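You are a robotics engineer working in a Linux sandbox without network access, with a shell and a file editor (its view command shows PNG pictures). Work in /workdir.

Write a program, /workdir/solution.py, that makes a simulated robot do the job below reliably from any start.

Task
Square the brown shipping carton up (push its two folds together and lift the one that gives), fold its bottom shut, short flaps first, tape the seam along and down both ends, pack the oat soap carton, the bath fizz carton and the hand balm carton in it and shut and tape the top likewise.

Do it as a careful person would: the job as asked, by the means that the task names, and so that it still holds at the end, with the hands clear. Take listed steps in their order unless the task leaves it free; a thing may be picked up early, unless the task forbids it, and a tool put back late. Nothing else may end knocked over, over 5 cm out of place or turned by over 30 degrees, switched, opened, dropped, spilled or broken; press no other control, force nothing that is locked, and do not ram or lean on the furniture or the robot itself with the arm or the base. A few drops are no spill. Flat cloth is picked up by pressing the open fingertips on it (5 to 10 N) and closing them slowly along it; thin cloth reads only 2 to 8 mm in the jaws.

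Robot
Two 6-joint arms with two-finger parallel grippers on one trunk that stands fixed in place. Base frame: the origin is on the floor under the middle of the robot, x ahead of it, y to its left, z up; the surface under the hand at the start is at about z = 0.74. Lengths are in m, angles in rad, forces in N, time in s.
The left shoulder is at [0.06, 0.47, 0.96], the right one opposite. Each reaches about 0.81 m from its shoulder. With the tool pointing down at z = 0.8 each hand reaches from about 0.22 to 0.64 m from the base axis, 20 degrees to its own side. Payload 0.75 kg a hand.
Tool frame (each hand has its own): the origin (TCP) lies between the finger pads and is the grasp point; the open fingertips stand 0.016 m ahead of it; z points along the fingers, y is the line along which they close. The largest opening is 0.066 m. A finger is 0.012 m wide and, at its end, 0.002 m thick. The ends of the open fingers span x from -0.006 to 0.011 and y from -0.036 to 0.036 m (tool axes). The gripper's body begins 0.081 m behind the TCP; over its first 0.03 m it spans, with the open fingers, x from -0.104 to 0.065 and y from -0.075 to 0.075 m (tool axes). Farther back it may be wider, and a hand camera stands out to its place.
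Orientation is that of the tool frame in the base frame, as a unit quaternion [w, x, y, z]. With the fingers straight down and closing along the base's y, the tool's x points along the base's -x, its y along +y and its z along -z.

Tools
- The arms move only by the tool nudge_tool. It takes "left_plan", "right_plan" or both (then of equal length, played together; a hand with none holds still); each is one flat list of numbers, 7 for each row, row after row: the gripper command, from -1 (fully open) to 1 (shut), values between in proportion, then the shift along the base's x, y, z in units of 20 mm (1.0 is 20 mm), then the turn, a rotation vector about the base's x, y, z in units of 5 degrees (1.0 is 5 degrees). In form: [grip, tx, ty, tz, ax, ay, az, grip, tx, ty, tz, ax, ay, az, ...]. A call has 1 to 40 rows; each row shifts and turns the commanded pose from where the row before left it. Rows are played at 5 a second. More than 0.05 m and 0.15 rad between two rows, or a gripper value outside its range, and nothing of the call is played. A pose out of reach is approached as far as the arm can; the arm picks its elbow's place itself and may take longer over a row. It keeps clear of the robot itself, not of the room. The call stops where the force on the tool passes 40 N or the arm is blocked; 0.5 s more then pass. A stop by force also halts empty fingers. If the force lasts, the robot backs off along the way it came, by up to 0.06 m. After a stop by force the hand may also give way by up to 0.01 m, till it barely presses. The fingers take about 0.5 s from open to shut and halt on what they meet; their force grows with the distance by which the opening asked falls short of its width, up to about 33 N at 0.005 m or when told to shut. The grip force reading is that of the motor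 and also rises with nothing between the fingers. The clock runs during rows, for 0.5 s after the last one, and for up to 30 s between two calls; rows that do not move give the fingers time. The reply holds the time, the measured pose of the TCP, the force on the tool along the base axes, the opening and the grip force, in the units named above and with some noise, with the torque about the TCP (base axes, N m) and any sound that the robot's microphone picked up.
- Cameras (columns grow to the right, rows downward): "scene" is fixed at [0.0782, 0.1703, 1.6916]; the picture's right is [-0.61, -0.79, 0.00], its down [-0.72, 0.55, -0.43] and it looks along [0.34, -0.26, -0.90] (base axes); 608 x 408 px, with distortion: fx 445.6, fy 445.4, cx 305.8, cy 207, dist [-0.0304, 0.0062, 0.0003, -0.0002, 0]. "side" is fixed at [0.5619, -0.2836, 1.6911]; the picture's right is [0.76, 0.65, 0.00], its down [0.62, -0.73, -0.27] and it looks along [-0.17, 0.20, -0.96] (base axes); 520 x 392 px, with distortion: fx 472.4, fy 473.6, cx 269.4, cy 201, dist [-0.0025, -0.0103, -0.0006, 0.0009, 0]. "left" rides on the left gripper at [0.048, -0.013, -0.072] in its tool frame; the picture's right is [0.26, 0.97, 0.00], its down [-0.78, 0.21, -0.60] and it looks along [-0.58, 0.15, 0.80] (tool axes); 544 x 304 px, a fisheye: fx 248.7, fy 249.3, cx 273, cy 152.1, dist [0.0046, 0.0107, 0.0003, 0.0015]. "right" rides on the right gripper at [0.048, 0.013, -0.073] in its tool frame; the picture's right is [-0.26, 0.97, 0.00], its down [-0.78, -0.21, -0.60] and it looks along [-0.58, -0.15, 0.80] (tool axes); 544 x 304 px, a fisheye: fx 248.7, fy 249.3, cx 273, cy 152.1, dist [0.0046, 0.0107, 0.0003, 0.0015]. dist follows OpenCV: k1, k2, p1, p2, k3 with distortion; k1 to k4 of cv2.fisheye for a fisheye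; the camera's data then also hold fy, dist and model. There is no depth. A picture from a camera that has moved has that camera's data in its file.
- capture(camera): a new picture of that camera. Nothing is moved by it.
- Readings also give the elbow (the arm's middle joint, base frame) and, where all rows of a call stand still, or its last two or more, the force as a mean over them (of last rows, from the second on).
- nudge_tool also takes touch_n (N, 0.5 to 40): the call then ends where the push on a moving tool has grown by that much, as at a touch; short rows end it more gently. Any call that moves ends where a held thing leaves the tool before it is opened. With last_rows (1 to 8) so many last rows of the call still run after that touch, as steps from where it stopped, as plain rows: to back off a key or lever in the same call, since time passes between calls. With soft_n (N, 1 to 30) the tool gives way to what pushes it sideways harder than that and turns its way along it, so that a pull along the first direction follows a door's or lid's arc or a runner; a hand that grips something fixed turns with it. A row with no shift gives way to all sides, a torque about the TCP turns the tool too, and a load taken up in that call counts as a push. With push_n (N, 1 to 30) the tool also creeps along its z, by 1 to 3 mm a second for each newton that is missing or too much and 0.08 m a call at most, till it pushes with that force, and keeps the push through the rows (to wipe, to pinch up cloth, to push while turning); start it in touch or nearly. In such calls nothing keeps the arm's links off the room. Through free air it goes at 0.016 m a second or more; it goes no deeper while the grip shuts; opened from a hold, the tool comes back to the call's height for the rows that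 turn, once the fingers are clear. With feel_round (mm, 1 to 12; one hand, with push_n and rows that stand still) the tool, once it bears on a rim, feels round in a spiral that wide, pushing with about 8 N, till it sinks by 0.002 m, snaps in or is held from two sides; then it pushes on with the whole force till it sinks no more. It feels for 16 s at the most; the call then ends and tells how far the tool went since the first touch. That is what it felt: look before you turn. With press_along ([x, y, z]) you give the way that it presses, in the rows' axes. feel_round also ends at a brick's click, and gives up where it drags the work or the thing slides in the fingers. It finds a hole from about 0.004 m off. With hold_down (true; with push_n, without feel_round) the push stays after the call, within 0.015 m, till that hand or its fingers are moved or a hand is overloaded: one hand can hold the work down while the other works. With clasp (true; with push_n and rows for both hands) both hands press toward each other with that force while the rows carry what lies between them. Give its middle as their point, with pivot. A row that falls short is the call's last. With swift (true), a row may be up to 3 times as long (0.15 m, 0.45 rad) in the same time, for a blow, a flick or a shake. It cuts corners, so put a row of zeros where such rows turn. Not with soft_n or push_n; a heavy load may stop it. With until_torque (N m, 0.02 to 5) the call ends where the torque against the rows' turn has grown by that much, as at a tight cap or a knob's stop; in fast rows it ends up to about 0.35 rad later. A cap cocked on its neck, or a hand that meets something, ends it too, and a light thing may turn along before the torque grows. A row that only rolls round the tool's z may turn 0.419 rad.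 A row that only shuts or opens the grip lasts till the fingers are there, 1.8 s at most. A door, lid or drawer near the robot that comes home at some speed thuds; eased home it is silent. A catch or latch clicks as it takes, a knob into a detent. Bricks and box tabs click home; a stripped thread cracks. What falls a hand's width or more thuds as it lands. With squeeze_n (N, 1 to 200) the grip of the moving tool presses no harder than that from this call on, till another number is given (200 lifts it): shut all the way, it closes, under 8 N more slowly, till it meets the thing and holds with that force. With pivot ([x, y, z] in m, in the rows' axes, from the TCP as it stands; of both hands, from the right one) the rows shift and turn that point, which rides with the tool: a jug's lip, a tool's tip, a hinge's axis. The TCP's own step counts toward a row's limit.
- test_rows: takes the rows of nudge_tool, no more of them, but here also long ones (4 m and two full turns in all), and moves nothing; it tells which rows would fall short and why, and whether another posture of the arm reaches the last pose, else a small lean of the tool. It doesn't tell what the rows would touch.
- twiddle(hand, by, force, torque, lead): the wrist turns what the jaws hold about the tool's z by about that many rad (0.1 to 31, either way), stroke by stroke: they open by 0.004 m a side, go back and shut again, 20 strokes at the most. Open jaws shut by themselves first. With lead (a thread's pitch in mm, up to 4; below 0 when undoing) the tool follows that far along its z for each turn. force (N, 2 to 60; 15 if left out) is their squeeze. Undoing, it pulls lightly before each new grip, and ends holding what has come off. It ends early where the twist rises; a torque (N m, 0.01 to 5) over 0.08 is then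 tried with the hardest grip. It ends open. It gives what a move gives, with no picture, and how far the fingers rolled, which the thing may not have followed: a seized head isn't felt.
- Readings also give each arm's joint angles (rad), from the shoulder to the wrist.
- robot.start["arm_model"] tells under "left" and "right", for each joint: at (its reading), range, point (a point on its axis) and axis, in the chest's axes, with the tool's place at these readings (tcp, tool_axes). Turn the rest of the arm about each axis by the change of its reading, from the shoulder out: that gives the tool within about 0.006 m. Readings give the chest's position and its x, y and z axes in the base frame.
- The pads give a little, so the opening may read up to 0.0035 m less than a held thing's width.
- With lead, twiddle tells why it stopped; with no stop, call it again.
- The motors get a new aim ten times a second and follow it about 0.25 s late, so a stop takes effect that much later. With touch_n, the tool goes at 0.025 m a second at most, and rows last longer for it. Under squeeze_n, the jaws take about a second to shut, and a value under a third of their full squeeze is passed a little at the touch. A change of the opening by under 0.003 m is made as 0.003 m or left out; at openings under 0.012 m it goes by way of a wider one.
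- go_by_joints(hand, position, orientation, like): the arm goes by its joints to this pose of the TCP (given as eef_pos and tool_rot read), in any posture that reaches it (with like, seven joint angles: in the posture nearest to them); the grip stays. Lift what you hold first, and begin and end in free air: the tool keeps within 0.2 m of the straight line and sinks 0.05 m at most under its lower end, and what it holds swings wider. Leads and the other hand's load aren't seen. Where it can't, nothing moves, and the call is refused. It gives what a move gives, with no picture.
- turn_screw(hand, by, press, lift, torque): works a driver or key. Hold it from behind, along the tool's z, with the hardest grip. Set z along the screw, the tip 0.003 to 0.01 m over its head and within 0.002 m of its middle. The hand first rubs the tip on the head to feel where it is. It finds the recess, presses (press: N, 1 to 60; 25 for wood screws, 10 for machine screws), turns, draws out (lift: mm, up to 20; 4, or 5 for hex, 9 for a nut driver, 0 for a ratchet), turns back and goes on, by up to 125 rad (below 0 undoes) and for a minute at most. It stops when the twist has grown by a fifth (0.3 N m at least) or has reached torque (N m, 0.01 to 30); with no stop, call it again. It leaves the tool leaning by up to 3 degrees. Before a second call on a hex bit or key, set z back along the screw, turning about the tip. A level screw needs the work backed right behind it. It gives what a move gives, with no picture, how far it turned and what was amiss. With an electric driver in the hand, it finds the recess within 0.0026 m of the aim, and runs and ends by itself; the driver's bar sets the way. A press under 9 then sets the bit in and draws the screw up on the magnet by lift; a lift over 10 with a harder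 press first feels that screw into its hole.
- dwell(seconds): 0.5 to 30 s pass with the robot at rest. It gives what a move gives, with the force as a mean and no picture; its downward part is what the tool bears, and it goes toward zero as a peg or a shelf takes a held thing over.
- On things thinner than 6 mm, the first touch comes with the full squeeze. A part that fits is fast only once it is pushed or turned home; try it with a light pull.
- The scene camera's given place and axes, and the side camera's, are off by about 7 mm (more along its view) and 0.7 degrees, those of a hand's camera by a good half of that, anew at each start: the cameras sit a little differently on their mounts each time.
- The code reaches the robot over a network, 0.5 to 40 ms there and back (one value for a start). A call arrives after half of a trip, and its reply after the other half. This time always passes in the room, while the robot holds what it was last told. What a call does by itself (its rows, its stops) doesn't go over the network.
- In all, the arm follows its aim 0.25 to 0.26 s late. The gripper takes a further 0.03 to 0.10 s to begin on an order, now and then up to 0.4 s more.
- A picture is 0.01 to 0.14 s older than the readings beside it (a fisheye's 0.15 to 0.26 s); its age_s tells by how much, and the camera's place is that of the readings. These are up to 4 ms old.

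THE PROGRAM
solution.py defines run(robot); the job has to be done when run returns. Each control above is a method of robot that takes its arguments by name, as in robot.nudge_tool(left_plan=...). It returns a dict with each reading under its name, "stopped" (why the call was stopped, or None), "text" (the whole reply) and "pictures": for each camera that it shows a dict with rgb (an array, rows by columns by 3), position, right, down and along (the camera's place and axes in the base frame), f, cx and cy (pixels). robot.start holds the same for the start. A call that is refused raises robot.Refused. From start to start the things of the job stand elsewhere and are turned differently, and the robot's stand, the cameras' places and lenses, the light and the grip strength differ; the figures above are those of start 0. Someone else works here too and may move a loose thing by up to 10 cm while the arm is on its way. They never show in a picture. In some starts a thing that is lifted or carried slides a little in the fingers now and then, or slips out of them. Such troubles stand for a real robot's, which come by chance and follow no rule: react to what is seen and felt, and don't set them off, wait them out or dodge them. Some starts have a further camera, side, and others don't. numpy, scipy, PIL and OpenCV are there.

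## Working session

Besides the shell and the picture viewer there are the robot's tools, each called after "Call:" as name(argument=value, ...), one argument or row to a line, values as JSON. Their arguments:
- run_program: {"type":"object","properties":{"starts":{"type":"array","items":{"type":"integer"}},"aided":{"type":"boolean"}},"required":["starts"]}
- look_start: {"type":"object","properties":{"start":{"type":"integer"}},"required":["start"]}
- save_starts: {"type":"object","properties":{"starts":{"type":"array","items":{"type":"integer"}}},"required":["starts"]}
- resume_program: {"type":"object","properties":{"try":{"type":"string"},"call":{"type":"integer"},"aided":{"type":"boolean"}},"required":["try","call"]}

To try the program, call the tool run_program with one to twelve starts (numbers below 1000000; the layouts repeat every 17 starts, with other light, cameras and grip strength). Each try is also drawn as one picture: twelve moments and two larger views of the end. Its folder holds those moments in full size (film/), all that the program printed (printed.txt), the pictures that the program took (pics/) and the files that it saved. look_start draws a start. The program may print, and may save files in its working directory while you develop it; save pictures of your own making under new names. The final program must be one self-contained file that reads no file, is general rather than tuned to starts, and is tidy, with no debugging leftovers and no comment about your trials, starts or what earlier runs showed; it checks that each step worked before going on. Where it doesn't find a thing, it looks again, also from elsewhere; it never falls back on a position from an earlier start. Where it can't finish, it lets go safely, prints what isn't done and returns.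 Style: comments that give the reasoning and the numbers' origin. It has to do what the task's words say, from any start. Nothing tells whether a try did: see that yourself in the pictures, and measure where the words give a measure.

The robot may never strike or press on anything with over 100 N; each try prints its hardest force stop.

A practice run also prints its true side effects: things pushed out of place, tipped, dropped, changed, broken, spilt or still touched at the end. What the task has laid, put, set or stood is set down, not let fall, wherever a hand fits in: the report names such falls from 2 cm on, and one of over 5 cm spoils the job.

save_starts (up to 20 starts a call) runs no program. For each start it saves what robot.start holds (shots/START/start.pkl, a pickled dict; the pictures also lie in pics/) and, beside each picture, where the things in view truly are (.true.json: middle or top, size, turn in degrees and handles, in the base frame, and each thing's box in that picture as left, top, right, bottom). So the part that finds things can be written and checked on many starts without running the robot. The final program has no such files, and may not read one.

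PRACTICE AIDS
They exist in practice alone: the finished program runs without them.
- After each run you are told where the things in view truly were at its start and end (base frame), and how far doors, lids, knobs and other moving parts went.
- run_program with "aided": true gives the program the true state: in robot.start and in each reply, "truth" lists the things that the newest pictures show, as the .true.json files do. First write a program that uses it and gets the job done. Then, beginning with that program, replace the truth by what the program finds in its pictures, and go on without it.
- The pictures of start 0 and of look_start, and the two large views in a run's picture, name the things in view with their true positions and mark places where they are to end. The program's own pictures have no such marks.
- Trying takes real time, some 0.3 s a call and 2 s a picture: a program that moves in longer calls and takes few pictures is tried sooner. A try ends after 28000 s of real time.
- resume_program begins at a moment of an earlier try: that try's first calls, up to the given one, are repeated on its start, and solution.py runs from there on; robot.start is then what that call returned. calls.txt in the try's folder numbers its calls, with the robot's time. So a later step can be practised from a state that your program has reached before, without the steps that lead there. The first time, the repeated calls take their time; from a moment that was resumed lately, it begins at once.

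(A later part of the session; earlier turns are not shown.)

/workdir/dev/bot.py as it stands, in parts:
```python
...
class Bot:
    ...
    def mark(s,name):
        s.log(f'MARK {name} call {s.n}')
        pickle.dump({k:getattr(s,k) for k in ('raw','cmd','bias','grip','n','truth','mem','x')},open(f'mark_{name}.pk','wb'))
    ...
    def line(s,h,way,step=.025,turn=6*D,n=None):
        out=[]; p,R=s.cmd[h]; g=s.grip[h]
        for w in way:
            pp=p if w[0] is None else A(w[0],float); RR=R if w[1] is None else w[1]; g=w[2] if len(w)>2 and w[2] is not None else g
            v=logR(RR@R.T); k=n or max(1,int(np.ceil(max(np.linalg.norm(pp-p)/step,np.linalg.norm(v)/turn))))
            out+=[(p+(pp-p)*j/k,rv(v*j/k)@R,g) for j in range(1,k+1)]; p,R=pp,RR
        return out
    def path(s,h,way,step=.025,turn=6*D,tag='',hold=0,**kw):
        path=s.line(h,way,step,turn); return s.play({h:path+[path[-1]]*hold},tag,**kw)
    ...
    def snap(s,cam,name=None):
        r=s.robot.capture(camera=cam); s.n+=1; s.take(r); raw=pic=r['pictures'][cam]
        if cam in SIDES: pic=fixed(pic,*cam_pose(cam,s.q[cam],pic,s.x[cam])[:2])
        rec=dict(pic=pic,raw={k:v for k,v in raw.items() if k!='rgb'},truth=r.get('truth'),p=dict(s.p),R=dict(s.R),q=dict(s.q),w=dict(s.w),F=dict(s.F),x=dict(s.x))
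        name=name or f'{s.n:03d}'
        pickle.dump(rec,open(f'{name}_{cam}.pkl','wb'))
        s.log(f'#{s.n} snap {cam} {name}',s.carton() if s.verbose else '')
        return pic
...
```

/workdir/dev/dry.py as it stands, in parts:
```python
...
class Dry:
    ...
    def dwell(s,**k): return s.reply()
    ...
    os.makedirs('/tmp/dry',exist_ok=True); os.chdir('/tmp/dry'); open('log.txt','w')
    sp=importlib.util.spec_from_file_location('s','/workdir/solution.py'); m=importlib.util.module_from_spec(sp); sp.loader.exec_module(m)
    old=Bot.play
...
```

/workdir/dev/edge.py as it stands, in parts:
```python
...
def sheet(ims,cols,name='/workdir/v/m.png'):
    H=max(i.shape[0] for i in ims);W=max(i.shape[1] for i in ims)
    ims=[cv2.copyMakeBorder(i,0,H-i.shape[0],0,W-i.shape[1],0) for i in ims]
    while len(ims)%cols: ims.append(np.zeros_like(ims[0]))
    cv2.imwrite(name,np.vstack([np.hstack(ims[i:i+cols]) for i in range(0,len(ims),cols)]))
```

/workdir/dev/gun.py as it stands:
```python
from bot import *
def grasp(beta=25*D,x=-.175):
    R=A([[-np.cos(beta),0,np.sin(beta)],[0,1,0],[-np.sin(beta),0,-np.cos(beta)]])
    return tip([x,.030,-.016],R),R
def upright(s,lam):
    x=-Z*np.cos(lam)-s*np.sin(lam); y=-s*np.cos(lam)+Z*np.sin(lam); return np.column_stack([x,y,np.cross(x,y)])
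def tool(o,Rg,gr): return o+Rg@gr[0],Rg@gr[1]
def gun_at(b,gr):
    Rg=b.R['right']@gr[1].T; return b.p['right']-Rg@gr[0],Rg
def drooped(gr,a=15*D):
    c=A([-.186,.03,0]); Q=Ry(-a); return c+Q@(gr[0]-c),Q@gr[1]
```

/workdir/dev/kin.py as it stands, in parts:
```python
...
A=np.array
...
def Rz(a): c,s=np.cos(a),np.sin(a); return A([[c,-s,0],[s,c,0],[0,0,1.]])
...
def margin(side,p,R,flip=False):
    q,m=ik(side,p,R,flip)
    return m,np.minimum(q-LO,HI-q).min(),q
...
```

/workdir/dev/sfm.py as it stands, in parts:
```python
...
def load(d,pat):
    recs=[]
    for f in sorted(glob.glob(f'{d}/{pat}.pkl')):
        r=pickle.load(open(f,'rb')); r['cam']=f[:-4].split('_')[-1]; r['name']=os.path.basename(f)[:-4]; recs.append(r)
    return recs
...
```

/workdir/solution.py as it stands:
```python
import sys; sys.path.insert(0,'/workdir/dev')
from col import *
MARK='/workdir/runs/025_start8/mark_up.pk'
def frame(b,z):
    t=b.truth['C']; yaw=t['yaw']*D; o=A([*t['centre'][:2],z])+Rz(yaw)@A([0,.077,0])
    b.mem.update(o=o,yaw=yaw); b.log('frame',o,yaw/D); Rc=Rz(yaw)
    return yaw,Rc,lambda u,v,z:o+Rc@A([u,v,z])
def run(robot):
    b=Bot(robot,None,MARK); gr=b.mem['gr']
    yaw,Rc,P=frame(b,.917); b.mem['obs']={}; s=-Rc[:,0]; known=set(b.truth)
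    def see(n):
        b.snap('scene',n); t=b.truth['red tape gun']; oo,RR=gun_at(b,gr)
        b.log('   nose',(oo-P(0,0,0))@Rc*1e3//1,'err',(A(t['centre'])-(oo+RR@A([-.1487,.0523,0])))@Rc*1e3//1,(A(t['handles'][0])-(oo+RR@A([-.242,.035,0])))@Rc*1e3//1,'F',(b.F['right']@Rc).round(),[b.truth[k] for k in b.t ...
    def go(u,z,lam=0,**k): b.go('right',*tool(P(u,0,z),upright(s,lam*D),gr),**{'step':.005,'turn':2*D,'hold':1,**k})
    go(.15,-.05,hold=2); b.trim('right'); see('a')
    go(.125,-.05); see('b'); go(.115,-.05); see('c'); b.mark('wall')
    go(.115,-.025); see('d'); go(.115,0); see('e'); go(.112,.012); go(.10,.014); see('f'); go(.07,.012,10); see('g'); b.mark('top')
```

Call:
resume_program(
  try="025_start8",
  call=185,
  aided=true,
)

```text
start 8: the program ran to its end; ended at 264 s after 17 calls; force stops 0; side effects: carton back bottom is still touched; carton front bottom is still touched; ct gun is still touched; picture: runs/026_start8/film.png
truly, at the start (base frame, m): brown shipping carton middle [0.401, -0.083, 0.742], turned -76.0 degrees; oat soap carton middle [0.41, 0.243, 0.764], turned -52.0 degrees; brown shipping carton inside top [0.358, -0.094, 0.818], turned -76.0 degrees; bath fizz carton middle [0.484, 0.281, 0.768], turned -52.0 degrees; hand balm carton middle [0.545, 0.334, 0.765], turned -52.0 degrees; green work board middle [0.48, 0.284, 0.744], turned -52.0 degrees; brown shipping carton left bottom flap middle [0.31, -0.069, 0.748], turned to 0.0 degrees (shut 90.0, open 0.0); brown shipping carton front bottom flap middle [0.315, -0.104, 0.742], turned to 0.0 degrees (shut 90.0, open 0.0); brown shipping carton left wall middle [0.392, -0.049, 0.748], turned to 2.0 degrees (shut 90.0, open 0.0); brown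 shipping carton left top flap middle [0.475, -0.028, 0.748], turned to 0.0 degrees (shut 90.0, open 0.0); brown shipping carton back bottom flap middle [0.351, -0.25, 0.751], turned to 0.0 degrees (shut 90.0, open 0.0); brown shipping carton front top flap middle [0.487, -0.062, 0.742], turned to 0.0 degrees (shut 90.0, open 0.0); brown shipping carton back wall middle [0.437, -0.228, 0.751], turned to 178.0 degrees (shut 90.0, open 0.0); brown shipping carton right bottom flap middle [0.363, -0.283, 0.744], turned to -0.0 degrees (shut 90.0, open 0.0); brown shipping carton right wall middle [0.446, -0.263, 0.744], turned to 2.0 degrees (shut 90.0, open 0.0); brown shipping carton back top flap middle [0.523, -0.207, 0.751], turned to 0.0 degrees (shut 90.0, open 0.0)
truly, at the end (base frame, m): brown shipping carton middle [0.313, -0.211, 0.866], turned -31.0 degrees; oat soap carton middle [0.41, 0.243, 0.764], turned -52.0 degrees; brown shipping carton inside top [0.352, -0.145, 0.911], turned -31.0 degrees; bath fizz carton middle [0.484, 0.281, 0.768], turned -52.0 degrees; hand balm carton middle [0.545, 0.334, 0.765], turned -52.0 degrees; brown shipping carton left bottom flap middle [0.287, -0.104, 0.913], turned to 90.3 degrees (shut 90.0, open 0.0); brown shipping carton back bottom flap middle [0.367, -0.108, 0.917], turned to 90.3 degrees (shut 90.0, open 0.0); red tape gun middle [0.428, -0.191, 1.079], turned -36.0 degrees; brown shipping carton front bottom flap middle [0.333, -0.178, 0.917], turned to 90.3 degrees (shut 90.0, open 0.0); brown shipping carton left wall middle [0.254, -0.085, 0.866], turned to 92.4 degrees (shut 90.0, open 0.0); brown shipping carton back wall middle [0.386, -0.076, 0.866], turned to 87.6 degrees (shut 90.0, open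 0.0); brown shipping carton right bottom flap middle [0.412, -0.182, 0.912], turned to 91.5 degrees (shut 90.0, open 0.0); brown shipping carton left top flap middle [0.254, -0.085, 0.782], turned to 0.0 degrees (shut 90.0, open 0.0); brown shipping carton right wall middle [0.446, -0.201, 0.866], turned to 92.4 degrees (shut 90.0, open 0.0); brown shipping carton front top flap middle [0.313, -0.21, 0.778], turned to 1.3 degrees (shut 90.0, open 0.0); brown shipping carton right top flap middle [0.445, -0.201, 0.782], turned to -0.0 degrees (shut 90.0, open 0.0)
truly, parts that move: brown shipping carton left bottom flap turns from 90 (shut) to 0 (open) degrees: 0 at the start, 0 to 90.3 on the way, 90.3 at the end; brown shipping carton front bottom flap turns from 90 (shut) to 0 (open) degrees: 0 at the start, 0 to 90.3 on the way, 90.3 at the end; brown shipping carton left wall turns from 90 (shut) to 0 (open) degrees: 2 at the start, 2 to 92.4 on the way, 92.4 at the end; brown shipping carton left top flap turns from 90 (shut) to 0 (open) degrees: 0 at the start, 0 to 0 on the way, 0 at the end; brown shipping carton back bottom flap turns from 90 (shut) to 0 (open) degrees: 0 at the start, 0 to 90.3 on the way, 90.3 at the end; brown shipping carton front top flap turns from 90 (shut) to 0 (open) degrees: 0 at the start, -1.6 to 1.3 on the way, 1.3 at the end; brown shipping carton back wall turns from 90 (shut) to 0 (open) degrees: 178 at the start, 87.6 to 178 on the way, 87.6 at the end; brown shipping carton right bottom flap turns from 90 (shut) to 0 (open) degrees: -0 at the start, -0 to 91.5 on the way, 91.5 at the end
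```

```bash
cd /workdir; W=400 ./st | sed 's/snap scene//; s/\]\[[-0-9 ]*\]/]/g'; python3 mont.py last '*scene*' 4 1.0 150,80,470,330
```

```text
frame [ 0.3527 -0.144   0.917 ] -31.0
#186  t249 r[0.506 -0.237 1.050] e[-1 -0 2] F[4 1 -3] w22 
#189  a C[0.313, -0.21, 0.866] y-31 t90 bB90 bW88 fB90 fT1 lB90 lT0 lW92 rB92 rT-0 rW92
   nose [149.   0. -49.] err [-10.  -6. -11.] [-10.  -4. -11.] F [ 2.  2. -4.] []
#190  t253 r[0.488 -0.226 1.049] e[3 -2 0] F[5 1 -4] w22 
#191  b C[0.313, -0.21, 0.866] y-31 t90 bB90 bW88 fB90 fT1 lB90 lT0 lW92 rB92 rT-0 rW92
   nose [130.  -1. -51.] err [ -9.  -6. -12.] [ -9.  -4. -11.] F [ 4.  4. -4.] []
#192  t254 r[0.483 -0.225 1.050] e[6 -7 1] F[6 -0 -4] w22 
#193  c C[0.313, -0.21, 0.866] y-31 t90 bB90 bW88 fB90 fT1 lB90 lT0 lW92 rB92 rT-0 rW92
   nose [130.  -2. -50.] err [-10.  -6. -11.] [-10.  -4. -11.] F [ 5.  3. -4.] []
MARK wall call 193
#194  t256 r[0.482 -0.225 1.067] e[5 -7 -7] F[3 -1 -6] w22 
#195  d C[0.313, -0.211, 0.866] y-31 t90 bB90 bW88 fB90 fT1 lB90 lT0 lW92 rB92 rT-0 rW92
   nose [129.  -6. -33.] err [ -9.  -6. -11.] [-10.  -4. -11.] F [ 3.  1. -6.] []
#196  t258 r[0.483 -0.225 1.091] e[6 -7 -7] F[3 -1 -6] w22 
#197  e C[0.313, -0.211, 0.866] y-31 t90 bB90 bW88 fB90 fT1 lB90 lT0 lW92 rB92 rT-0 rW92
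   nose [129.  -5.  -8.] err [ -9.  -6. -12.] [-10.  -5. -12.] F [ 3.  1. -6.] []
#198  t260 r[0.481 -0.223 1.106] e[7 -6 -5] F[2 -1 -5] w22 
#199  t261 r[0.467 -0.210 1.117] e[3 1 4] F[3 1 -1] w22 
#200  f C[0.313, -0.211, 0.866] y-31 t90 bB90 bW88 fB90 fT1 lB90 lT0 lW92 rB92 rT-0 rW92
   nose [104.   3.  17.] err [ -9.  -5. -12.] [-10.  -3. -12.] F [ 2.  3. -1.] []
#201  t264 r[0.412 -0.176 1.119] e[1 2 6] F[3 1 -0] w22 
#202  g C[0.313, -0.211, 0.866] y-31 t90 bB90 bW88 fB90 fT1 lB90 lT0 lW92 rB92 rT-0 rW92
   nose [71.  3. 18.] err [ -8.  -4. -13.] [ -8.  -3. -12.] F [ 2.  2. -0.] []
MARK top call 202
```

View /workdir/v/m.png

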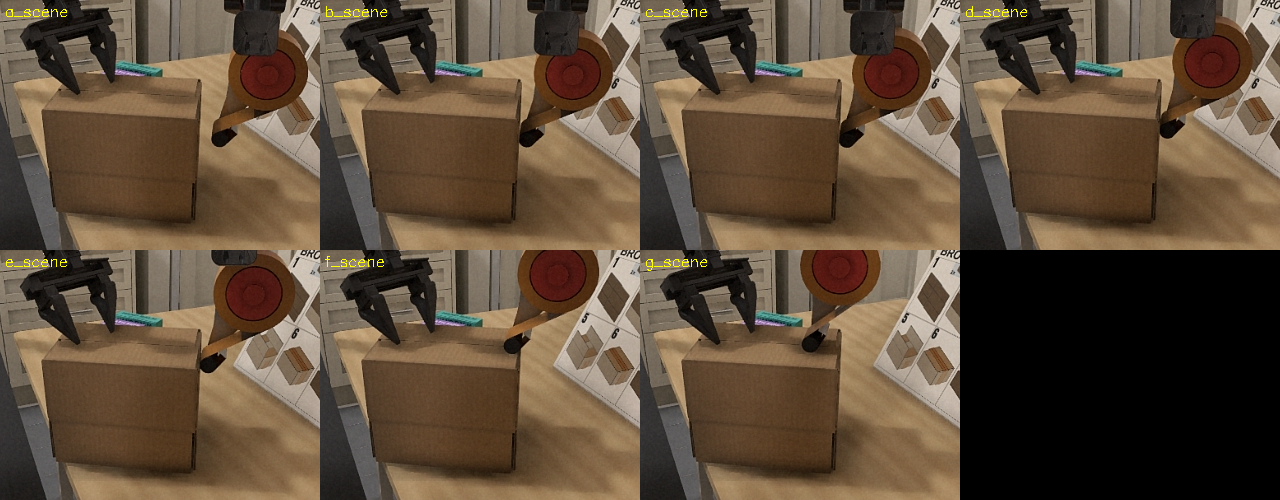

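```bash
cd /workdir; python3 - <<'E'
import cv2,glob,sys; sys.path.insert(0,'dev'); from edge import sheet
s=sorted(glob.glob('runs/026_start8/pics/*scene.png'))
g=lambda im:(255*(im/255.)**.7).astype('uint8')
ims=[g(cv2.resize(cv2.imread(x)[y:y+110,xx:xx+110],None,fx=4,fy=4,interpolation=cv2.INTER_CUBIC)) for x,y,xx in ((s[0],130,330),(s[4],110,320),(s[-1],90,290))]
sheet(ims,3)
E
cat runs/026_start8/printed.txt | head; python3 - <<'E'
import pickle
r=pickle.load(open('/workdir/runs/026_start8/g_scene.pkl','rb')); print([t['name'] for t in r['truth']])
E
```

```text
['brown shipping carton', 'oat soap carton', 'brown shipping carton inside', 'bath fizz carton', 'hand balm carton', 'brown shipping carton left bottom flap', 'brown shipping carton back bottom flap', 'red tape gun', 'brown shipping carton front bottom flap', 'brown shipping carton left wall', 'brown shipping carton back wall', 'brown shipping carton right bottom flap', 'brown shipping carton left top flap', 'brown shipping carton right wall', 'brown shipping carton front top flap', 'brown shipping carton right top flap']
```

View /workdir/v/m.png

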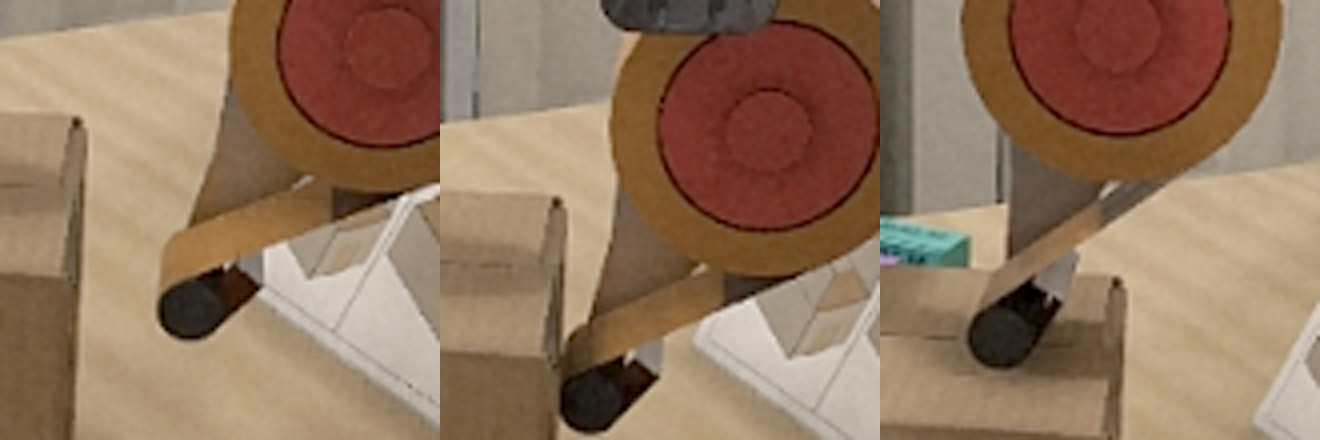

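```bash
cd /workdir; python3 - <<'E'
s=open('solution.py').read()
s=s.replace('025_start8/mark_up','026_start8/mark_top')
s=s[:s.index("    go(.15,-.05")]+'''    RL=b.cmd['left'][1]; pl=b.cmd['left'][0]
    b.snap('side','a'); b.snap('left','a')
    b.go('left',pl+s*.04,step=.005,hold=1); go(.02,.011,5); see('b'); b.snap('left','b')
    b.go('left',pl+s*.10+.08*Z+Rc[:,1]*.08,step=.008,hold=1); see('c'); b.snap('left','c'); b.mark('free')
    go(-.06,.011,20); see('d'); b.snap('side','d')
    go(-.06,.05,20); see('e'); b.snap('side','e')
'''
open('solution.py','w').write(s)
E
python3 dev/dry.py
```

```text
202 l: reach 80 joint 35 q5 35 dq 1 tab 187 plat 95 hh 52
203 r: reach 193 joint 30 q5 38 dq 1 tab 338 plat 258 hh 51
204 l: reach 111 joint 42 q5 35 dq 1 tab 192 plat 99 hh 53
205 r: reach 200 joint -5 q5 34 dq 358 tab 331 plat 231 hh 32
206 r: reach 188 joint 9 q5 40 dq 1 tab 336 plat 236 hh 33
```

```bash
cd /workdir/dev; python3 - <<'E'
from col import *
gr=drooped(grasp())
for az in (135,150,165):
  s=Rz(az*D)@X
  for top in (.917,.85):
    for u,z,l in ((.126,-.05,0),(0,.012,0),(0,.012,20),(-.12,.012,0),(-.12,.012,25),(-.12,.012,50),(-.126,-.05,50),(-.126,-.05,25)):
        p,R=tool(A([.35,-.145,top+z])-s*u,upright(s,l*D),gr); m,j,q=margin('right',p,R); print(az,top,u,z,l,'%.0f'%(m*1e3),(q/D).round())
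E
```

```text
135 0.917 0.126 -0.05 0 227 [ 20.  -7. 114.  38.  32. 130.]
135 0.917 0 0.012 0 209 [ 44. -14. 109.   1.  35. 178.]
135 0.917 0 0.012 20 202 [  65.  -11.  108.  -42.   45. -149.]
135 0.917 -0.12 0.012 0 193 [  67.  -10.  105.  -27.   40. -144.]
135 0.917 -0.12 0.012 25 147 [  86.    4.   93.  -53.   63. -134.]
135 0.917 -0.12 0.012 50 108 [  97.   22.   81.  -67.   80. -138.]
135 0.917 -0.126 -0.05 50 124 [  98.   26.   86.  -69.   77. -129.]
135 0.917 -0.126 -0.05 25 176 [  87.    7.  101.  -58.   57. -123.]
135 0.85 0.126 -0.05 0 260 [ 20.  -1. 122.  58.  22. 108.]
135 0.85 0 0.012 0 253 [ 44. -12. 120.   2.  22. 177.]
135 0.85 0 0.012 20 243 [  65.   -8.  118.  -53.   36. -134.]
135 0.85 -0.12 0.012 0 235 [  67.   -8.  116.  -36.   29. -132.]
135 0.85 -0.12 0.012 25 182 [  86.    6.  102.  -59.   56. -122.]
135 0.85 -0.12 0.012 50 130 [  97.   26.   88.  -69.   76. -127.]
135 0.85 -0.126 -0.05 50 137 [  98.   32.   90.  -71.   74. -119.]
135 0.85 -0.126 -0.05 25 203 [  87.   12.  108.  -66.   51. -110.]
150 0.917 0.126 -0.05 0 179 [ 18.   3. 102.  47.  44. 112.]
150 0.917 0 0.012 0 197 [ 37. -11. 106.  28.  41. 143.]
150 0.917 0 0.012 20 221 [  58.  -16.  112.  -20.   33. -180.]
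150 0.917 -0.12 0.012 0 215 [  60.  -16.  111.   -0.   35. -180.]
150 0.917 -0.12 0.012 25 203 [  86.  -10.  108.  -50.   50. -143.]
150 0.917 -0.12 0.012 50 189 [ 102.    6.  104.  -71.   69. -134.]
150 0.917 -0.126 -0.05 50 210 [ 103.   11.  110.  -75.   66. -123.]
150 0.917 -0.126 -0.05 25 238 [  87.   -6.  117.  -59.   44. -129.]
150 0.85 0.126 -0.05 0 209 [ 18.   8. 109.  59.  37.  97.]
150 0.85 0 0.012 0 240 [ 37.  -9. 117.  38.  30. 130.]
150 0.85 0 0.012 20 265 [  58.  -13.  123.  -32.   21. -167.]
150 0.85 -0.12 0.012 0 260 [  60.  -13.  122.   -1.   22. -179.]
150 0.85 -0.12 0.012 25 243 [  86.   -6.  118.  -60.   42. -128.]
150 0.85 -0.12 0.012 50 215 [ 102.   11.  111.  -76.   65. -122.]
150 0.85 -0.126 -0.05 50 226 [ 103.   19.  114.  -80.   64. -110.]
150 0.85 -0.126 -0.05 25 270 [  87.   -0.  124.  -73.   38. -110.]
165 0.917 0.126 -0.05 0 130 [ 19.  14.  88.  49.  57. 104.]
165 0.917 0 0.012 0 176 [ 31.  -6. 101.  42.  53. 120.]
165 0.917 0 0.012 20 228 [ 48. -18. 114.  16.  32. 135.]
165 0.917 -0.12 0.012 0 225 [ 51. -19. 113.  28.  42. 142.]
165 0.917 -0.12 0.012 25 252 [  82.  -23.  120.  -36.   37. -165.]
165 0.917 -0.12 0.012 50 270 [ 106.  -12.  124.  -74.   58. -135.]
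165 0.917 -0.126 -0.05 50 299 [ 107.   -5.  130.  -82.   56. -120.]
165 0.917 -0.126 -0.05 25 294 [  83.  -19.  129.  -51.   29. -147.]
165 0.85 0.126 -0.05 0 156 [19. 18. 95. 56. 50. 92.]
165 0.85 0 0.012 0 216 [ 31.  -4. 111.  50.  44. 108.]
165 0.85 0 0.012 20 272 [ 48. -15. 124.  26.  20. 124.]
165 0.85 -0.12 0.012 0 271 [ 51. -16. 124.  38.  30. 130.]
165 0.85 -0.12 0.012 25 298 [  82.  -19.  130.  -52.   27. -147.]
165 0.85 -0.12 0.012 50 303 [ 106.   -5.  131.  -84.   55. -118.]
165 0.85 -0.126 -0.05 50 320 [ 107.    5.  135.  -92.   56. -102.]
165 0.85 -0.126 -0.05 25 332 [  83.  -13.  138.  -80.   23. -115.]
```

```bash
cd /workdir
sed -i 's/go(-.06,.011,20)/go(-.04,.011,5)/; s/go(-.06,.05,20)/go(-.04,.05,5)/' solution.py; python3 dev/dry.py | tail -2
```

```text
205 r: reach 200 joint 11 q5 35 dq 2 tab 339 plat 243 hh 92
206 r: reach 182 joint 9 q5 36 dq 1 tab 344 plat 248 hh 80
```

Call:
resume_program(
  try="026_start8",
  call=202,
  aided=true,
)

```text
start 8: the program ran to its end; ended at 279 s after 15 calls; force stops 0; side effects: ct gun is still touched; picture: runs/027_start8/film.png
truly, at the start (base frame, m): brown shipping carton middle [0.401, -0.083, 0.742], turned -76.0 degrees; oat soap carton middle [0.41, 0.243, 0.764], turned -52.0 degrees; brown shipping carton inside top [0.358, -0.094, 0.818], turned -76.0 degrees; bath fizz carton middle [0.484, 0.281, 0.768], turned -52.0 degrees; hand balm carton middle [0.545, 0.334, 0.765], turned -52.0 degrees; green work board middle [0.48, 0.284, 0.744], turned -52.0 degrees; brown shipping carton left bottom flap middle [0.31, -0.069, 0.748], turned to 0.0 degrees (shut 90.0, open 0.0); brown shipping carton front bottom flap middle [0.315, -0.104, 0.742], turned to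 0.0 degrees (shut 90.0, open 0.0); brown shipping carton left wall middle [0.392, -0.049, 0.748], turned to 2.0 degrees (shut 90.0, open 0.0); brown shipping carton left top flap middle [0.475, -0.028, 0.748], turned to 0.0 degrees (shut 90.0, open 0.0); brown shipping carton back bottom flap middle [0.351, -0.25, 0.751], turned to 0.0 degrees (shut 90.0, open 0.0); brown shipping carton front top flap middle [0.487, -0.062, 0.742], turned to 0.0 degrees (shut 90.0, open 0.0); brown shipping carton back wall middle [0.437, -0.228, 0.751], turned to 178.0 degrees (shut 90.0, open 0.0); brown shipping carton right bottom flap middle [0.363, -0.283, 0.744], turned to -0.0 degrees (shut 90.0, open 0.0); brown shipping carton right wall middle [0.446, -0.263, 0.744], turned to 2.0 degrees (shut 90.0, open 0.0); brown shipping carton back top flap middle [0.523, -0.207, 0.751], turned to 0.0 degrees (shut 90.0, open 0.0)
truly, at the end (base frame, m): brown shipping carton middle [0.274, -0.163, 0.866], turned -32.0 degrees; oat soap carton middle [0.41, 0.243, 0.764], turned -52.0 degrees; brown shipping carton inside top [0.314, -0.098, 0.911], turned -32.0 degrees; bath fizz carton middle [0.484, 0.281, 0.768], turned -52.0 degrees; hand balm carton middle [0.545, 0.334, 0.765], turned -52.0 degrees; red tape gun middle [0.344, -0.142, 1.11], turned -43.0 degrees; brown shipping carton left bottom flap middle [0.25, -0.056, 0.913], turned to 90.0 degrees (shut 90.0, open 0.0); brown shipping carton back bottom flap middle [0.329, -0.061, 0.917], turned to 90.3 degrees (shut 90.0, open 0.0); brown shipping carton left wall middle [0.216, -0.037, 0.866], turned to 92.4 degrees (shut 90.0, open 0.0); brown shipping carton back wall middle [0.349, -0.029, 0.866], turned to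 87.6 degrees (shut 90.0, open 0.0); brown shipping carton front bottom flap middle [0.294, -0.13, 0.917], turned to 90.3 degrees (shut 90.0, open 0.0); brown shipping carton right bottom flap middle [0.373, -0.136, 0.912], turned to 91.4 degrees (shut 90.0, open 0.0); brown shipping carton left top flap middle [0.216, -0.037, 0.782], turned to 0.0 degrees (shut 90.0, open 0.0); brown shipping carton back top flap middle [0.349, -0.03, 0.778], turned to 1.7 degrees (shut 90.0, open 0.0); brown shipping carton right wall middle [0.406, -0.155, 0.866], turned to 92.4 degrees (shut 90.0, open 0.0); brown shipping carton front top flap middle [0.274, -0.163, 0.778], turned to -0.1 degrees (shut 90.0, open 0.0)
truly, parts that move: brown shipping carton left bottom flap turns from 90 (shut) to 0 (open) degrees: 0 at the start, 0 to 90.3 on the way, 90 at the end; brown shipping carton front bottom flap turns from 90 (shut) to 0 (open) degrees: 0 at the start, 0 to 90.3 on the way, 90.3 at the end; brown shipping carton left wall turns from 90 (shut) to 0 (open) degrees: 2 at the start, 2 to 92.4 on the way, 92.4 at the end; brown shipping carton left top flap turns from 90 (shut) to 0 (open) degrees: 0 at the start, 0 to 0 on the way, 0 at the end; brown shipping carton back bottom flap turns from 90 (shut) to 0 (open) degrees: 0 at the start, 0 to 90.3 on the way, 90.3 at the end; brown shipping carton front top flap turns from 90 (shut) to 0 (open) degrees: 0 at the start, -0.1 to 1.3 on the way, -0.1 at the end; brown shipping carton back wall turns from 90 (shut) to 0 (open) degrees: 178 at the start, 87.6 to 178 on the way, 87.6 at the end; brown shipping carton right bottom flap turns from 90 (shut) to 0 (open) degrees: -0 at the start, -0 to 91.5 on the way, 91.4 at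 the end
```

```bash
cd /workdir; W=400 ./st | sed 's/snap scene//; s/\]\[[-0-9 ]*\]/]/g' | grep -v -E 'snap (side|left)'; ./fm '' '*[et]' 4,5,6,-1
```

```text
frame [ 0.3527 -0.145   0.917 ] -31.0
#205  t267 l[0.291 -0.090 0.936] e[18 -3 9] F[5 -7 10] w66  heard: rip
#206  t269 r[0.385 -0.161 1.119] e[3 1 7] F[2 2 -1] w22 
#207  b C[0.293, -0.189, 0.866] y-31 t90 bB90 bW88 fB90 fT-0 lB90 lT0 lW92 rB91 rT-0 rW92
   nose [25.  4. 18.] err [ -8.  -4. -12.] [ -8.  -2. -12.] F [ 1.  2. -1.] []
#209  t273 l[0.264 0.009 0.993] e[1 -4 -14] F[1 -3 0] w66  heard: rip
#210  c C[0.274, -0.163, 0.866] y-32 t90 bB90 bW88 fB90 fT-0 lB90 lT0 lW92 rB91 rT-0 rW92
   nose [21.  4. 18.] err [ -9.  -4. -12.] [ -9.  -2. -12.] F [ 2.  2. -1.] []
MARK free call 211
#212  t276 r[0.333 -0.129 1.119] e[2 2 8] F[2 2 -2] w22 
#213  d C[0.274, -0.163, 0.866] y-32 t90 bB90 bT2 bW88 fB90 fT-0 lB90 lT0 lW92 rB91 rW92
   nose [-36.   3.  18.] err [ -8.  -3. -12.] [ -8.  -2. -12.] F [ 1.  3. -2.] []
#215  t279 r[0.330 -0.129 1.152] e[-0 2 1] F[0 -1 -6] w22 
#216  e C[0.274, -0.163, 0.866] y-32 t90 bB90 bT2 bW88 fB90 fT-0 lB90 lT0 lW92 rB91 rW92
   nose [-38.   0.  50.] err [ -8.  -4. -12.] [ -9.  -3. -12.] F [ 1. -0. -6.] []
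```

View /workdir/v/m.png

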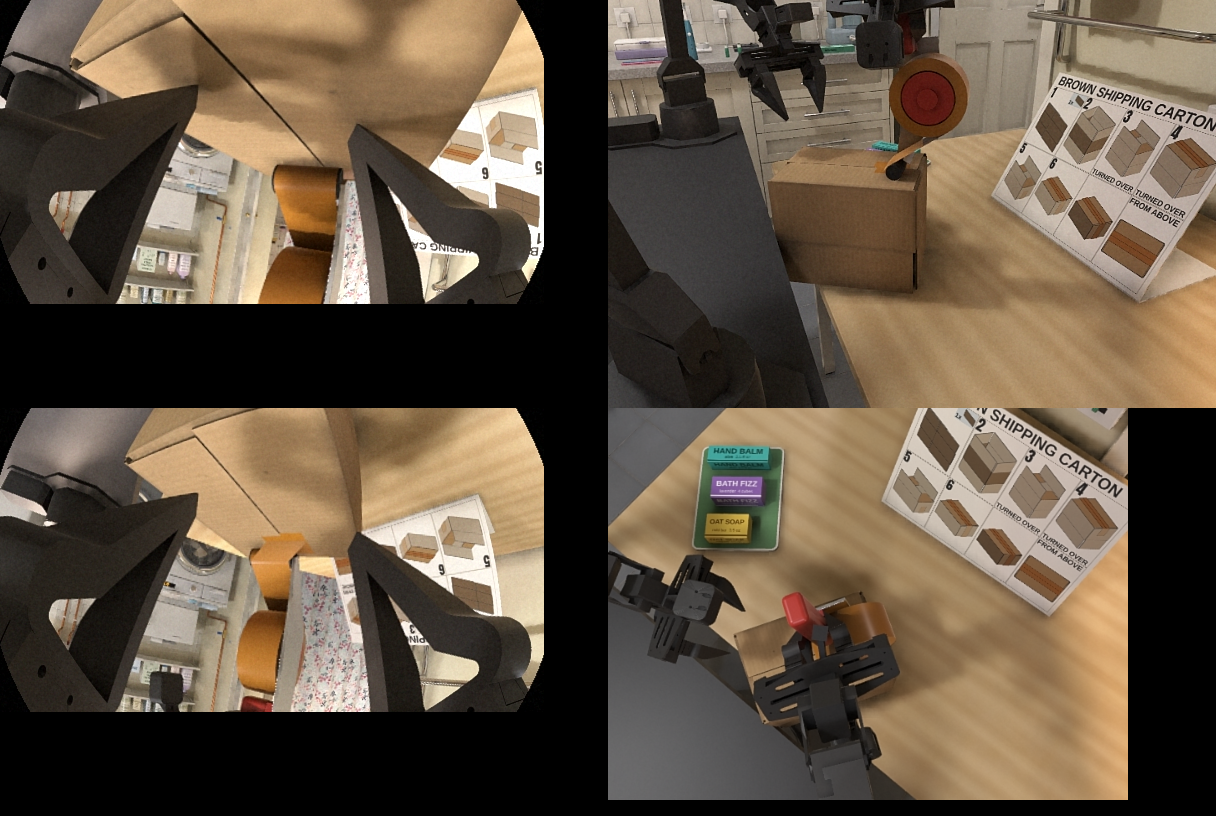

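```bash
cd /workdir; ls runs/027_start8/pics/*.png | xargs -n1 basename | tr '\n' ' '; python3 - <<'E'
import sys; sys.path.insert(0,'dev'); from vis import *
g=lambda im:(255*(im/255.)**.75).astype('uint8')
def crop(n,x,y,w=130,h=110,f=3.3): return g(cv2.resize(rec(27,n)['pic']['rgb'][y:y+h,x:x+w,::-1],None,fx=f,fy=f,interpolation=cv2.INTER_CUBIC))
sheet([crop('b_scene',230,100),crop('c_scene',220,100),crop('d_scene',200,100),crop('e_scene',200,100),crop('b_left',245,130),crop('c_left',215,95)],3)
E
```

```text
249_scene.png 250_side.png 251_left.png 254_scene.png 255_left.png 257_scene.png 258_left.png 260_scene.png 261_side.png 263_scene.png 264_side.png 
```

View /workdir/v/m.png

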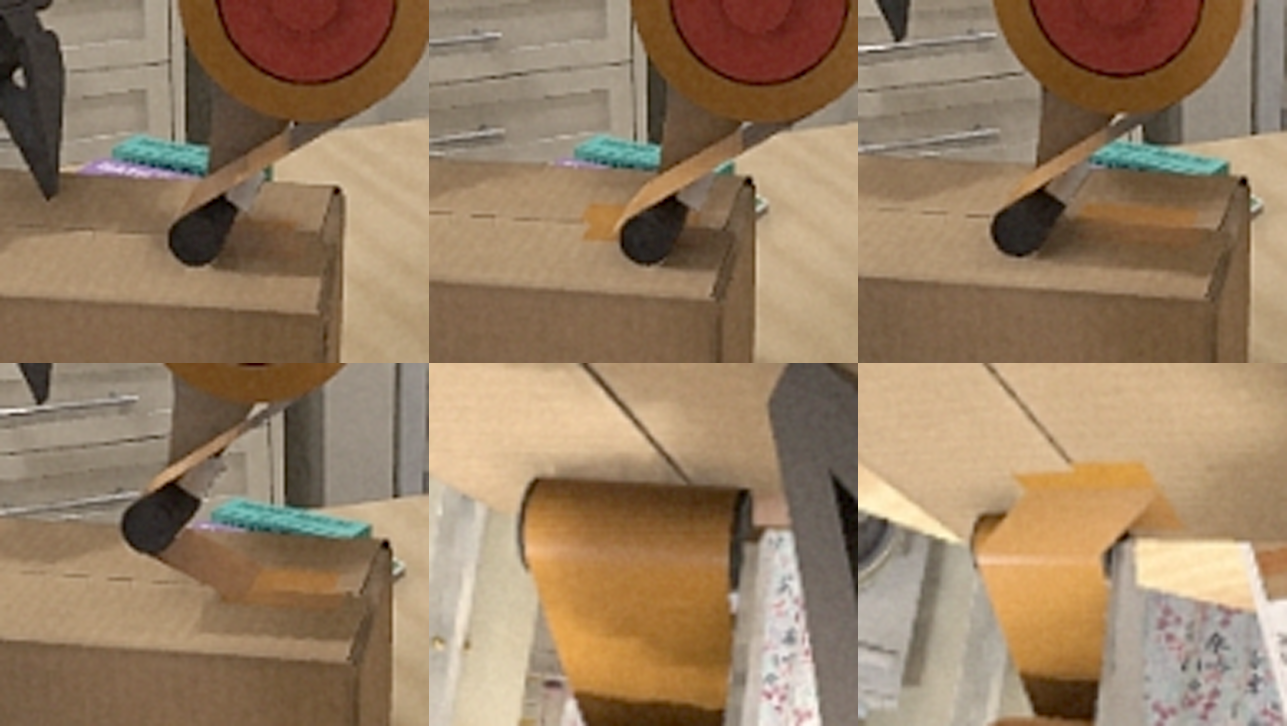

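```bash
cd /workdir
python3 - <<'E'
s=open('solution.py').read()
s=s.replace('026_start8/mark_top','026_start8/mark_wall')
s=s[:s.index("    RL=b.cmd['left'][1]")]+'''    b.verbose=False
    for n,(u,T,back) in enumerate(((.118,3,0),(.108,0,0),(.108,3,0),(.098,0,0),(.098,3,0),(.105,0,1))):
        go(u,-.05,step=.008,hold=0,tag=f'press{n}')
        if T: b.dwell(T)
        if back: go(u,-.065,hold=0)
        b.log('F',(b.F['right']@Rc).round(1),(b.F['left']@Rc).round(1))
        go(u,-.035,hold=0); go(.16,-.035,step=.008,tag='off'); see(f'w{n}'); go(.14,-.05,step=.008)
'''
open('solution.py','w').write(s)
E
python3 dev/dry.py | tail -2
```

```text
off r: reach 153 joint 58 q5 44 dq 1 tab 293 plat 270 hh 106
220 r: reach 158 joint 62 q5 45 dq 1 tab 278 plat 277 hh 121
```

Call:
resume_program(
  try="026_start8",
  call=193,
  aided=true,
)

```text
start 8: the program ran to its end; ended at 305 s after 34 calls; force stops 0; side effects: carton back bottom is still touched; carton front bottom is still touched; ct gun is still touched; picture: runs/028_start8/film.png
truly, at the start (base frame, m): brown shipping carton middle [0.401, -0.083, 0.742], turned -76.0 degrees; oat soap carton middle [0.41, 0.243, 0.764], turned -52.0 degrees; brown shipping carton inside top [0.358, -0.094, 0.818], turned -76.0 degrees; bath fizz carton middle [0.484, 0.281, 0.768], turned -52.0 degrees; hand balm carton middle [0.545, 0.334, 0.765], turned -52.0 degrees; green work board middle [0.48, 0.284, 0.744], turned -52.0 degrees; brown shipping carton left bottom flap middle [0.31, -0.069, 0.748], turned to 0.0 degrees (shut 90.0, open 0.0); brown shipping carton front bottom flap middle [0.315, -0.104, 0.742], turned to 0.0 degrees (shut 90.0, open 0.0); brown shipping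 carton left wall middle [0.392, -0.049, 0.748], turned to 2.0 degrees (shut 90.0, open 0.0); brown shipping carton left top flap middle [0.475, -0.028, 0.748], turned to 0.0 degrees (shut 90.0, open 0.0); brown shipping carton back bottom flap middle [0.351, -0.25, 0.751], turned to 0.0 degrees (shut 90.0, open 0.0); brown shipping carton front top flap middle [0.487, -0.062, 0.742], turned to 0.0 degrees (shut 90.0, open 0.0); brown shipping carton back wall middle [0.437, -0.228, 0.751], turned to 178.0 degrees (shut 90.0, open 0.0); brown shipping carton right bottom flap middle [0.363, -0.283, 0.744], turned to -0.0 degrees (shut 90.0, open 0.0); brown shipping carton right wall middle [0.446, -0.263, 0.744], turned to 2.0 degrees (shut 90.0, open 0.0); brown shipping carton back top flap middle [0.523, -0.207, 0.751], turned to 0.0 degrees (shut 90.0, open 0.0)
truly, at the end (base frame, m): brown shipping carton middle [0.312, -0.211, 0.866], turned -31.0 degrees; oat soap carton middle [0.41, 0.243, 0.764], turned -52.0 degrees; brown shipping carton inside top [0.352, -0.145, 0.911], turned -31.0 degrees; bath fizz carton middle [0.484, 0.281, 0.768], turned -52.0 degrees; hand balm carton middle [0.545, 0.334, 0.765], turned -52.0 degrees; brown shipping carton left bottom flap middle [0.287, -0.104, 0.913], turned to 90.3 degrees (shut 90.0, open 0.0); brown shipping carton back bottom flap middle [0.366, -0.109, 0.917], turned to 90.3 degrees (shut 90.0, open 0.0); red tape gun middle [0.509, -0.243, 1.003], turned 2.0 degrees; brown shipping carton front bottom flap middle [0.332, -0.178, 0.917], turned to 90.3 degrees (shut 90.0, open 0.0); brown shipping carton left wall middle [0.254, -0.086, 0.866], turned to 92.4 degrees (shut 90.0, open 0.0); brown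 shipping carton back wall middle [0.386, -0.076, 0.866], turned to 87.6 degrees (shut 90.0, open 0.0); brown shipping carton right bottom flap middle [0.412, -0.183, 0.912], turned to 91.5 degrees (shut 90.0, open 0.0); brown shipping carton left top flap middle [0.254, -0.086, 0.782], turned to 0.0 degrees (shut 90.0, open 0.0); brown shipping carton right wall middle [0.445, -0.201, 0.866], turned to 92.4 degrees (shut 90.0, open 0.0); brown shipping carton front top flap middle [0.313, -0.21, 0.778], turned to 1.5 degrees (shut 90.0, open 0.0); brown shipping carton right top flap middle [0.445, -0.201, 0.782], turned to -0.0 degrees (shut 90.0, open 0.0)
truly, parts that move: brown shipping carton left bottom flap turns from 90 (shut) to 0 (open) degrees: 0 at the start, 0 to 90.3 on the way, 90.3 at the end; brown shipping carton front bottom flap turns from 90 (shut) to 0 (open) degrees: 0 at the start, 0 to 90.3 on the way, 90.3 at the end; brown shipping carton left wall turns from 90 (shut) to 0 (open) degrees: 2 at the start, 2 to 92.4 on the way, 92.4 at the end; brown shipping carton left top flap turns from 90 (shut) to 0 (open) degrees: 0 at the start, 0 to 0 on the way, 0 at the end; brown shipping carton back bottom flap turns from 90 (shut) to 0 (open) degrees: 0 at the start, 0 to 90.3 on the way, 90.3 at the end; brown shipping carton front top flap turns from 90 (shut) to 0 (open) degrees: 0 at the start, 0 to 1.5 on the way, 1.5 at the end; brown shipping carton back wall turns from 90 (shut) to 0 (open) degrees: 178 at the start, 87.6 to 178 on the way, 87.6 at the end; brown shipping carton right bottom flap turns from 90 (shut) to 0 (open) degrees: -0 at the start, -0 to 91.5 on the way, 91.5 at the end
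```

```bash
cd /workdir; W=400 ./st | sed 's/snap scene//; s/\]\[[-0-9 ]*\]/]/g' | grep -E 'press|^F|heard'; python3 mont.py last 'w*scene*' 6 2.0 335,130,440,260
```

```text
#194 press0 t255 r[0.483 -0.225 1.050] e[4 -5 2] F[2 -1 -5] w22 
F [ 2.8  1.  -5. ] [-1.1  1.2 10.5]
#200 press1 t265 r[0.479 -0.223 1.050] e[8 -9 2] F[7 -2 -4] w22 
F [ 6.8  2.3 -4.4] [-1.   0.8 10.9]
#205 press2 t271 r[0.479 -0.223 1.050] e[8 -9 1] F[6 0 -3] w22 
F [ 5.9  3.  -3.9] [-1.2  0.9 10.6]
#211 press3 t281 r[0.473 -0.222 1.051] e[10 -12 3] F[7 -2 -3] w22 
F [ 6.6  2.2 -2.9] [-1.   0.7 10.4]
#212  t283 r[0.470 -0.222 1.057] e[7 -12 -7] F[4 -2 -7] w22  heard: rip
#216 press4 t288 r[0.472 -0.221 1.051] e[10 -11 2] F[7 -0 -4] w22 
F [ 6.7  2.9 -3.5] [-0.5  0.6 11. ]
#222 press5 t298 r[0.476 -0.221 1.051] e[8 -8 2] F[7 -0 -3] w22  heard: snap
F [ 4.   0.9 -3.7] [-0.2  0.6 10. ]
```

View /workdir/v/m.png

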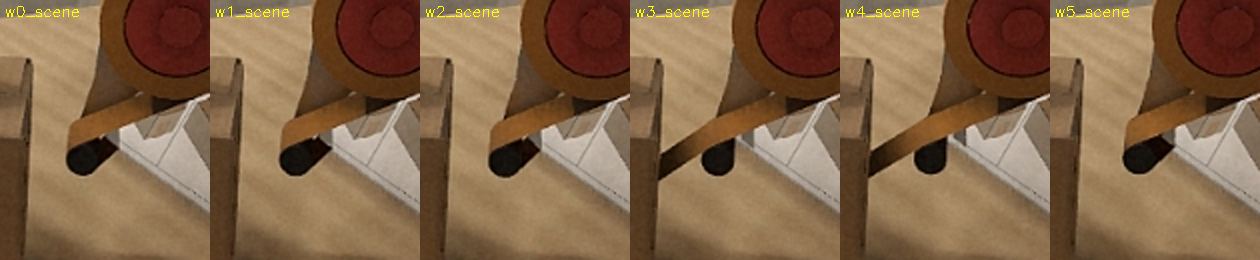

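```bash
cd /workdir
python3 - <<'E'
import json,glob,numpy as np,cv2,sys
sys.path.insert(0,'dev'); from kin import *
from edge import sheet
ims=[]
for s in range(17):
    T={}
    for f in glob.glob(f'shots/{s}/pics/*.true.json'):
        for t in json.load(open(f))['things']: T[t['name']]=t
    im=np.full((230,210,3),255,np.uint8); uv=lambda p:(int(115-p[1]*150),int(190-p[0]*200*.75*1.0/1.0))
    im=np.full((150,250,3),255,np.uint8); k=200; uv=lambda p:(int(105-p[1]*k),int(165-p[0]*k))
    def rect(c,yaw,a,b,col):
        P=[A(c[:2])+Rz(yaw*D)[:2,:2]@A(v) for v in ((a[0],b[0]),(a[1],b[0]),(a[1],b[1]),(a[0],b[1]))]; cv2.polylines(im,[A([uv(p) for p in P])],True,col,1)
    o=[s]
    for n,t in T.items():
        if 'shipping' in n and n!='brown shipping carton': continue
        if n=='brown shipping carton': rect(t['centre'],t['yaw'],(-.11,.26),(-.127,.127),(0,80,160))
        else: rect(t['centre'],t['yaw'],A([-.5,.5])*t['size'][0],A([-.5,.5])*t['size'][1],(0,0,200) if 'gun' in n else (0,140,0))
        o.append(f"{n.split()[-2][:4]} {t['centre'][0]:.2f},{t['centre'][1]:.2f},{t['yaw']:.0f}")
    cv2.line(im,uv((.183,.5)),uv((.183,-.7)),(0,0,0)); cv2.circle(im,uv((.06,.47)),int(.59*k),(200,200,0)); cv2.drawMarker(im,uv((.35,-.145)),(255,0,0),0,6); cv2.putText(im,str(s),(2,12),0,.4,(0,0,0))
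    ims.append(im); print(*sorted(o[1:]),sep=' | ')
sheet(ims,5)
E
```

```text
balm 0.30,0.24,67 | fizz 0.38,0.21,67 | ship 0.38,-0.06,-86 | soap 0.45,0.17,67 | work 0.38,0.21,67
balm 0.47,0.08,145 | fizz 0.51,0.15,145 | ship 0.40,-0.14,-52 | soap 0.57,0.20,145
balm 0.50,0.09,-76 | cart 0.66,-0.30,-95 | fizz 0.42,0.07,-76 | ship 0.31,-0.24,-69 | soap 0.34,0.06,-76 | tape 0.33,-0.62,7 | work 0.42,0.07,-76
balm 0.44,0.17,93 | cart 0.71,-0.21,-79 | fizz 0.52,0.18,93 | soap 0.61,0.17,93
balm 0.34,0.15,71 | fizz 0.41,0.13,71 | soap 0.49,0.09,71 | tape 0.42,-0.60,6 | work 0.41,0.13,71
balm 0.40,0.08,107 | fizz 0.47,0.11,107 | soap 0.56,0.12,107 | work 0.48,0.10,107
balm 0.47,0.03,-120 | cart 0.67,-0.31,-90 | fizz 0.39,0.07,-120 | ship 0.36,-0.25,-79 | soap 0.33,0.12,-120 | work 0.39,0.07,-120
balm 0.33,0.15,75 | cart 0.69,-0.21,-92 | fizz 0.40,0.13,75 | ship 0.45,-0.16,-102 | soap 0.48,0.09,75 | work 0.40,0.12,75
balm 0.55,0.33,-52 | fizz 0.48,0.28,-52 | ship 0.40,-0.08,-76 | soap 0.41,0.24,-52 | work 0.48,0.28,-52
balm 0.33,0.08,149 | cart 0.69,-0.20,-106 | fizz 0.36,0.15,149 | ship 0.43,-0.19,-95 | soap 0.42,0.22,149 | tape 0.41,-0.57,1 | work 0.37,0.15,149
balm 0.47,0.17,-126 | cart 0.72,-0.12,-75 | fizz 0.40,0.21,-126 | soap 0.34,0.27,-126 | work 0.40,0.22,-126
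balm 0.46,0.12,-73 | cart 0.71,-0.17,-92 | fizz 0.39,0.10,-73 | ship 0.44,-0.16,-120 | soap 0.30,0.09,-73 | work 0.38,0.10,-73
balm 0.50,0.19,-25 | cart 0.77,-0.21,-106 | fizz 0.47,0.11,-25 | ship 0.45,-0.17,-102 | soap 0.42,0.04,-25 | work 0.46,0.11,-25
balm 0.50,0.21,-63 | fizz 0.43,0.17,-63 | soap 0.35,0.14,-63 | work 0.43,0.17,-63
balm 0.34,0.08,133 | fizz 0.40,0.14,133 | ship 0.43,-0.24,-113 | soap 0.47,0.18,133 | tape 0.47,-0.60,26 | work 0.40,0.13,133
balm 0.50,0.21,-71 | cart 0.61,-0.24,-89 | fizz 0.43,0.18,-71 | ship 0.34,-0.11,-117 | soap 0.34,0.17,-71 | work 0.42,0.19,-71
balm 0.36,0.12,82 | cart 0.64,-0.27,-98 | fizz 0.44,0.11,82 | ship 0.35,-0.19,-97 | soap 0.52,0.09,82 | work 0.45,0.11,82
```

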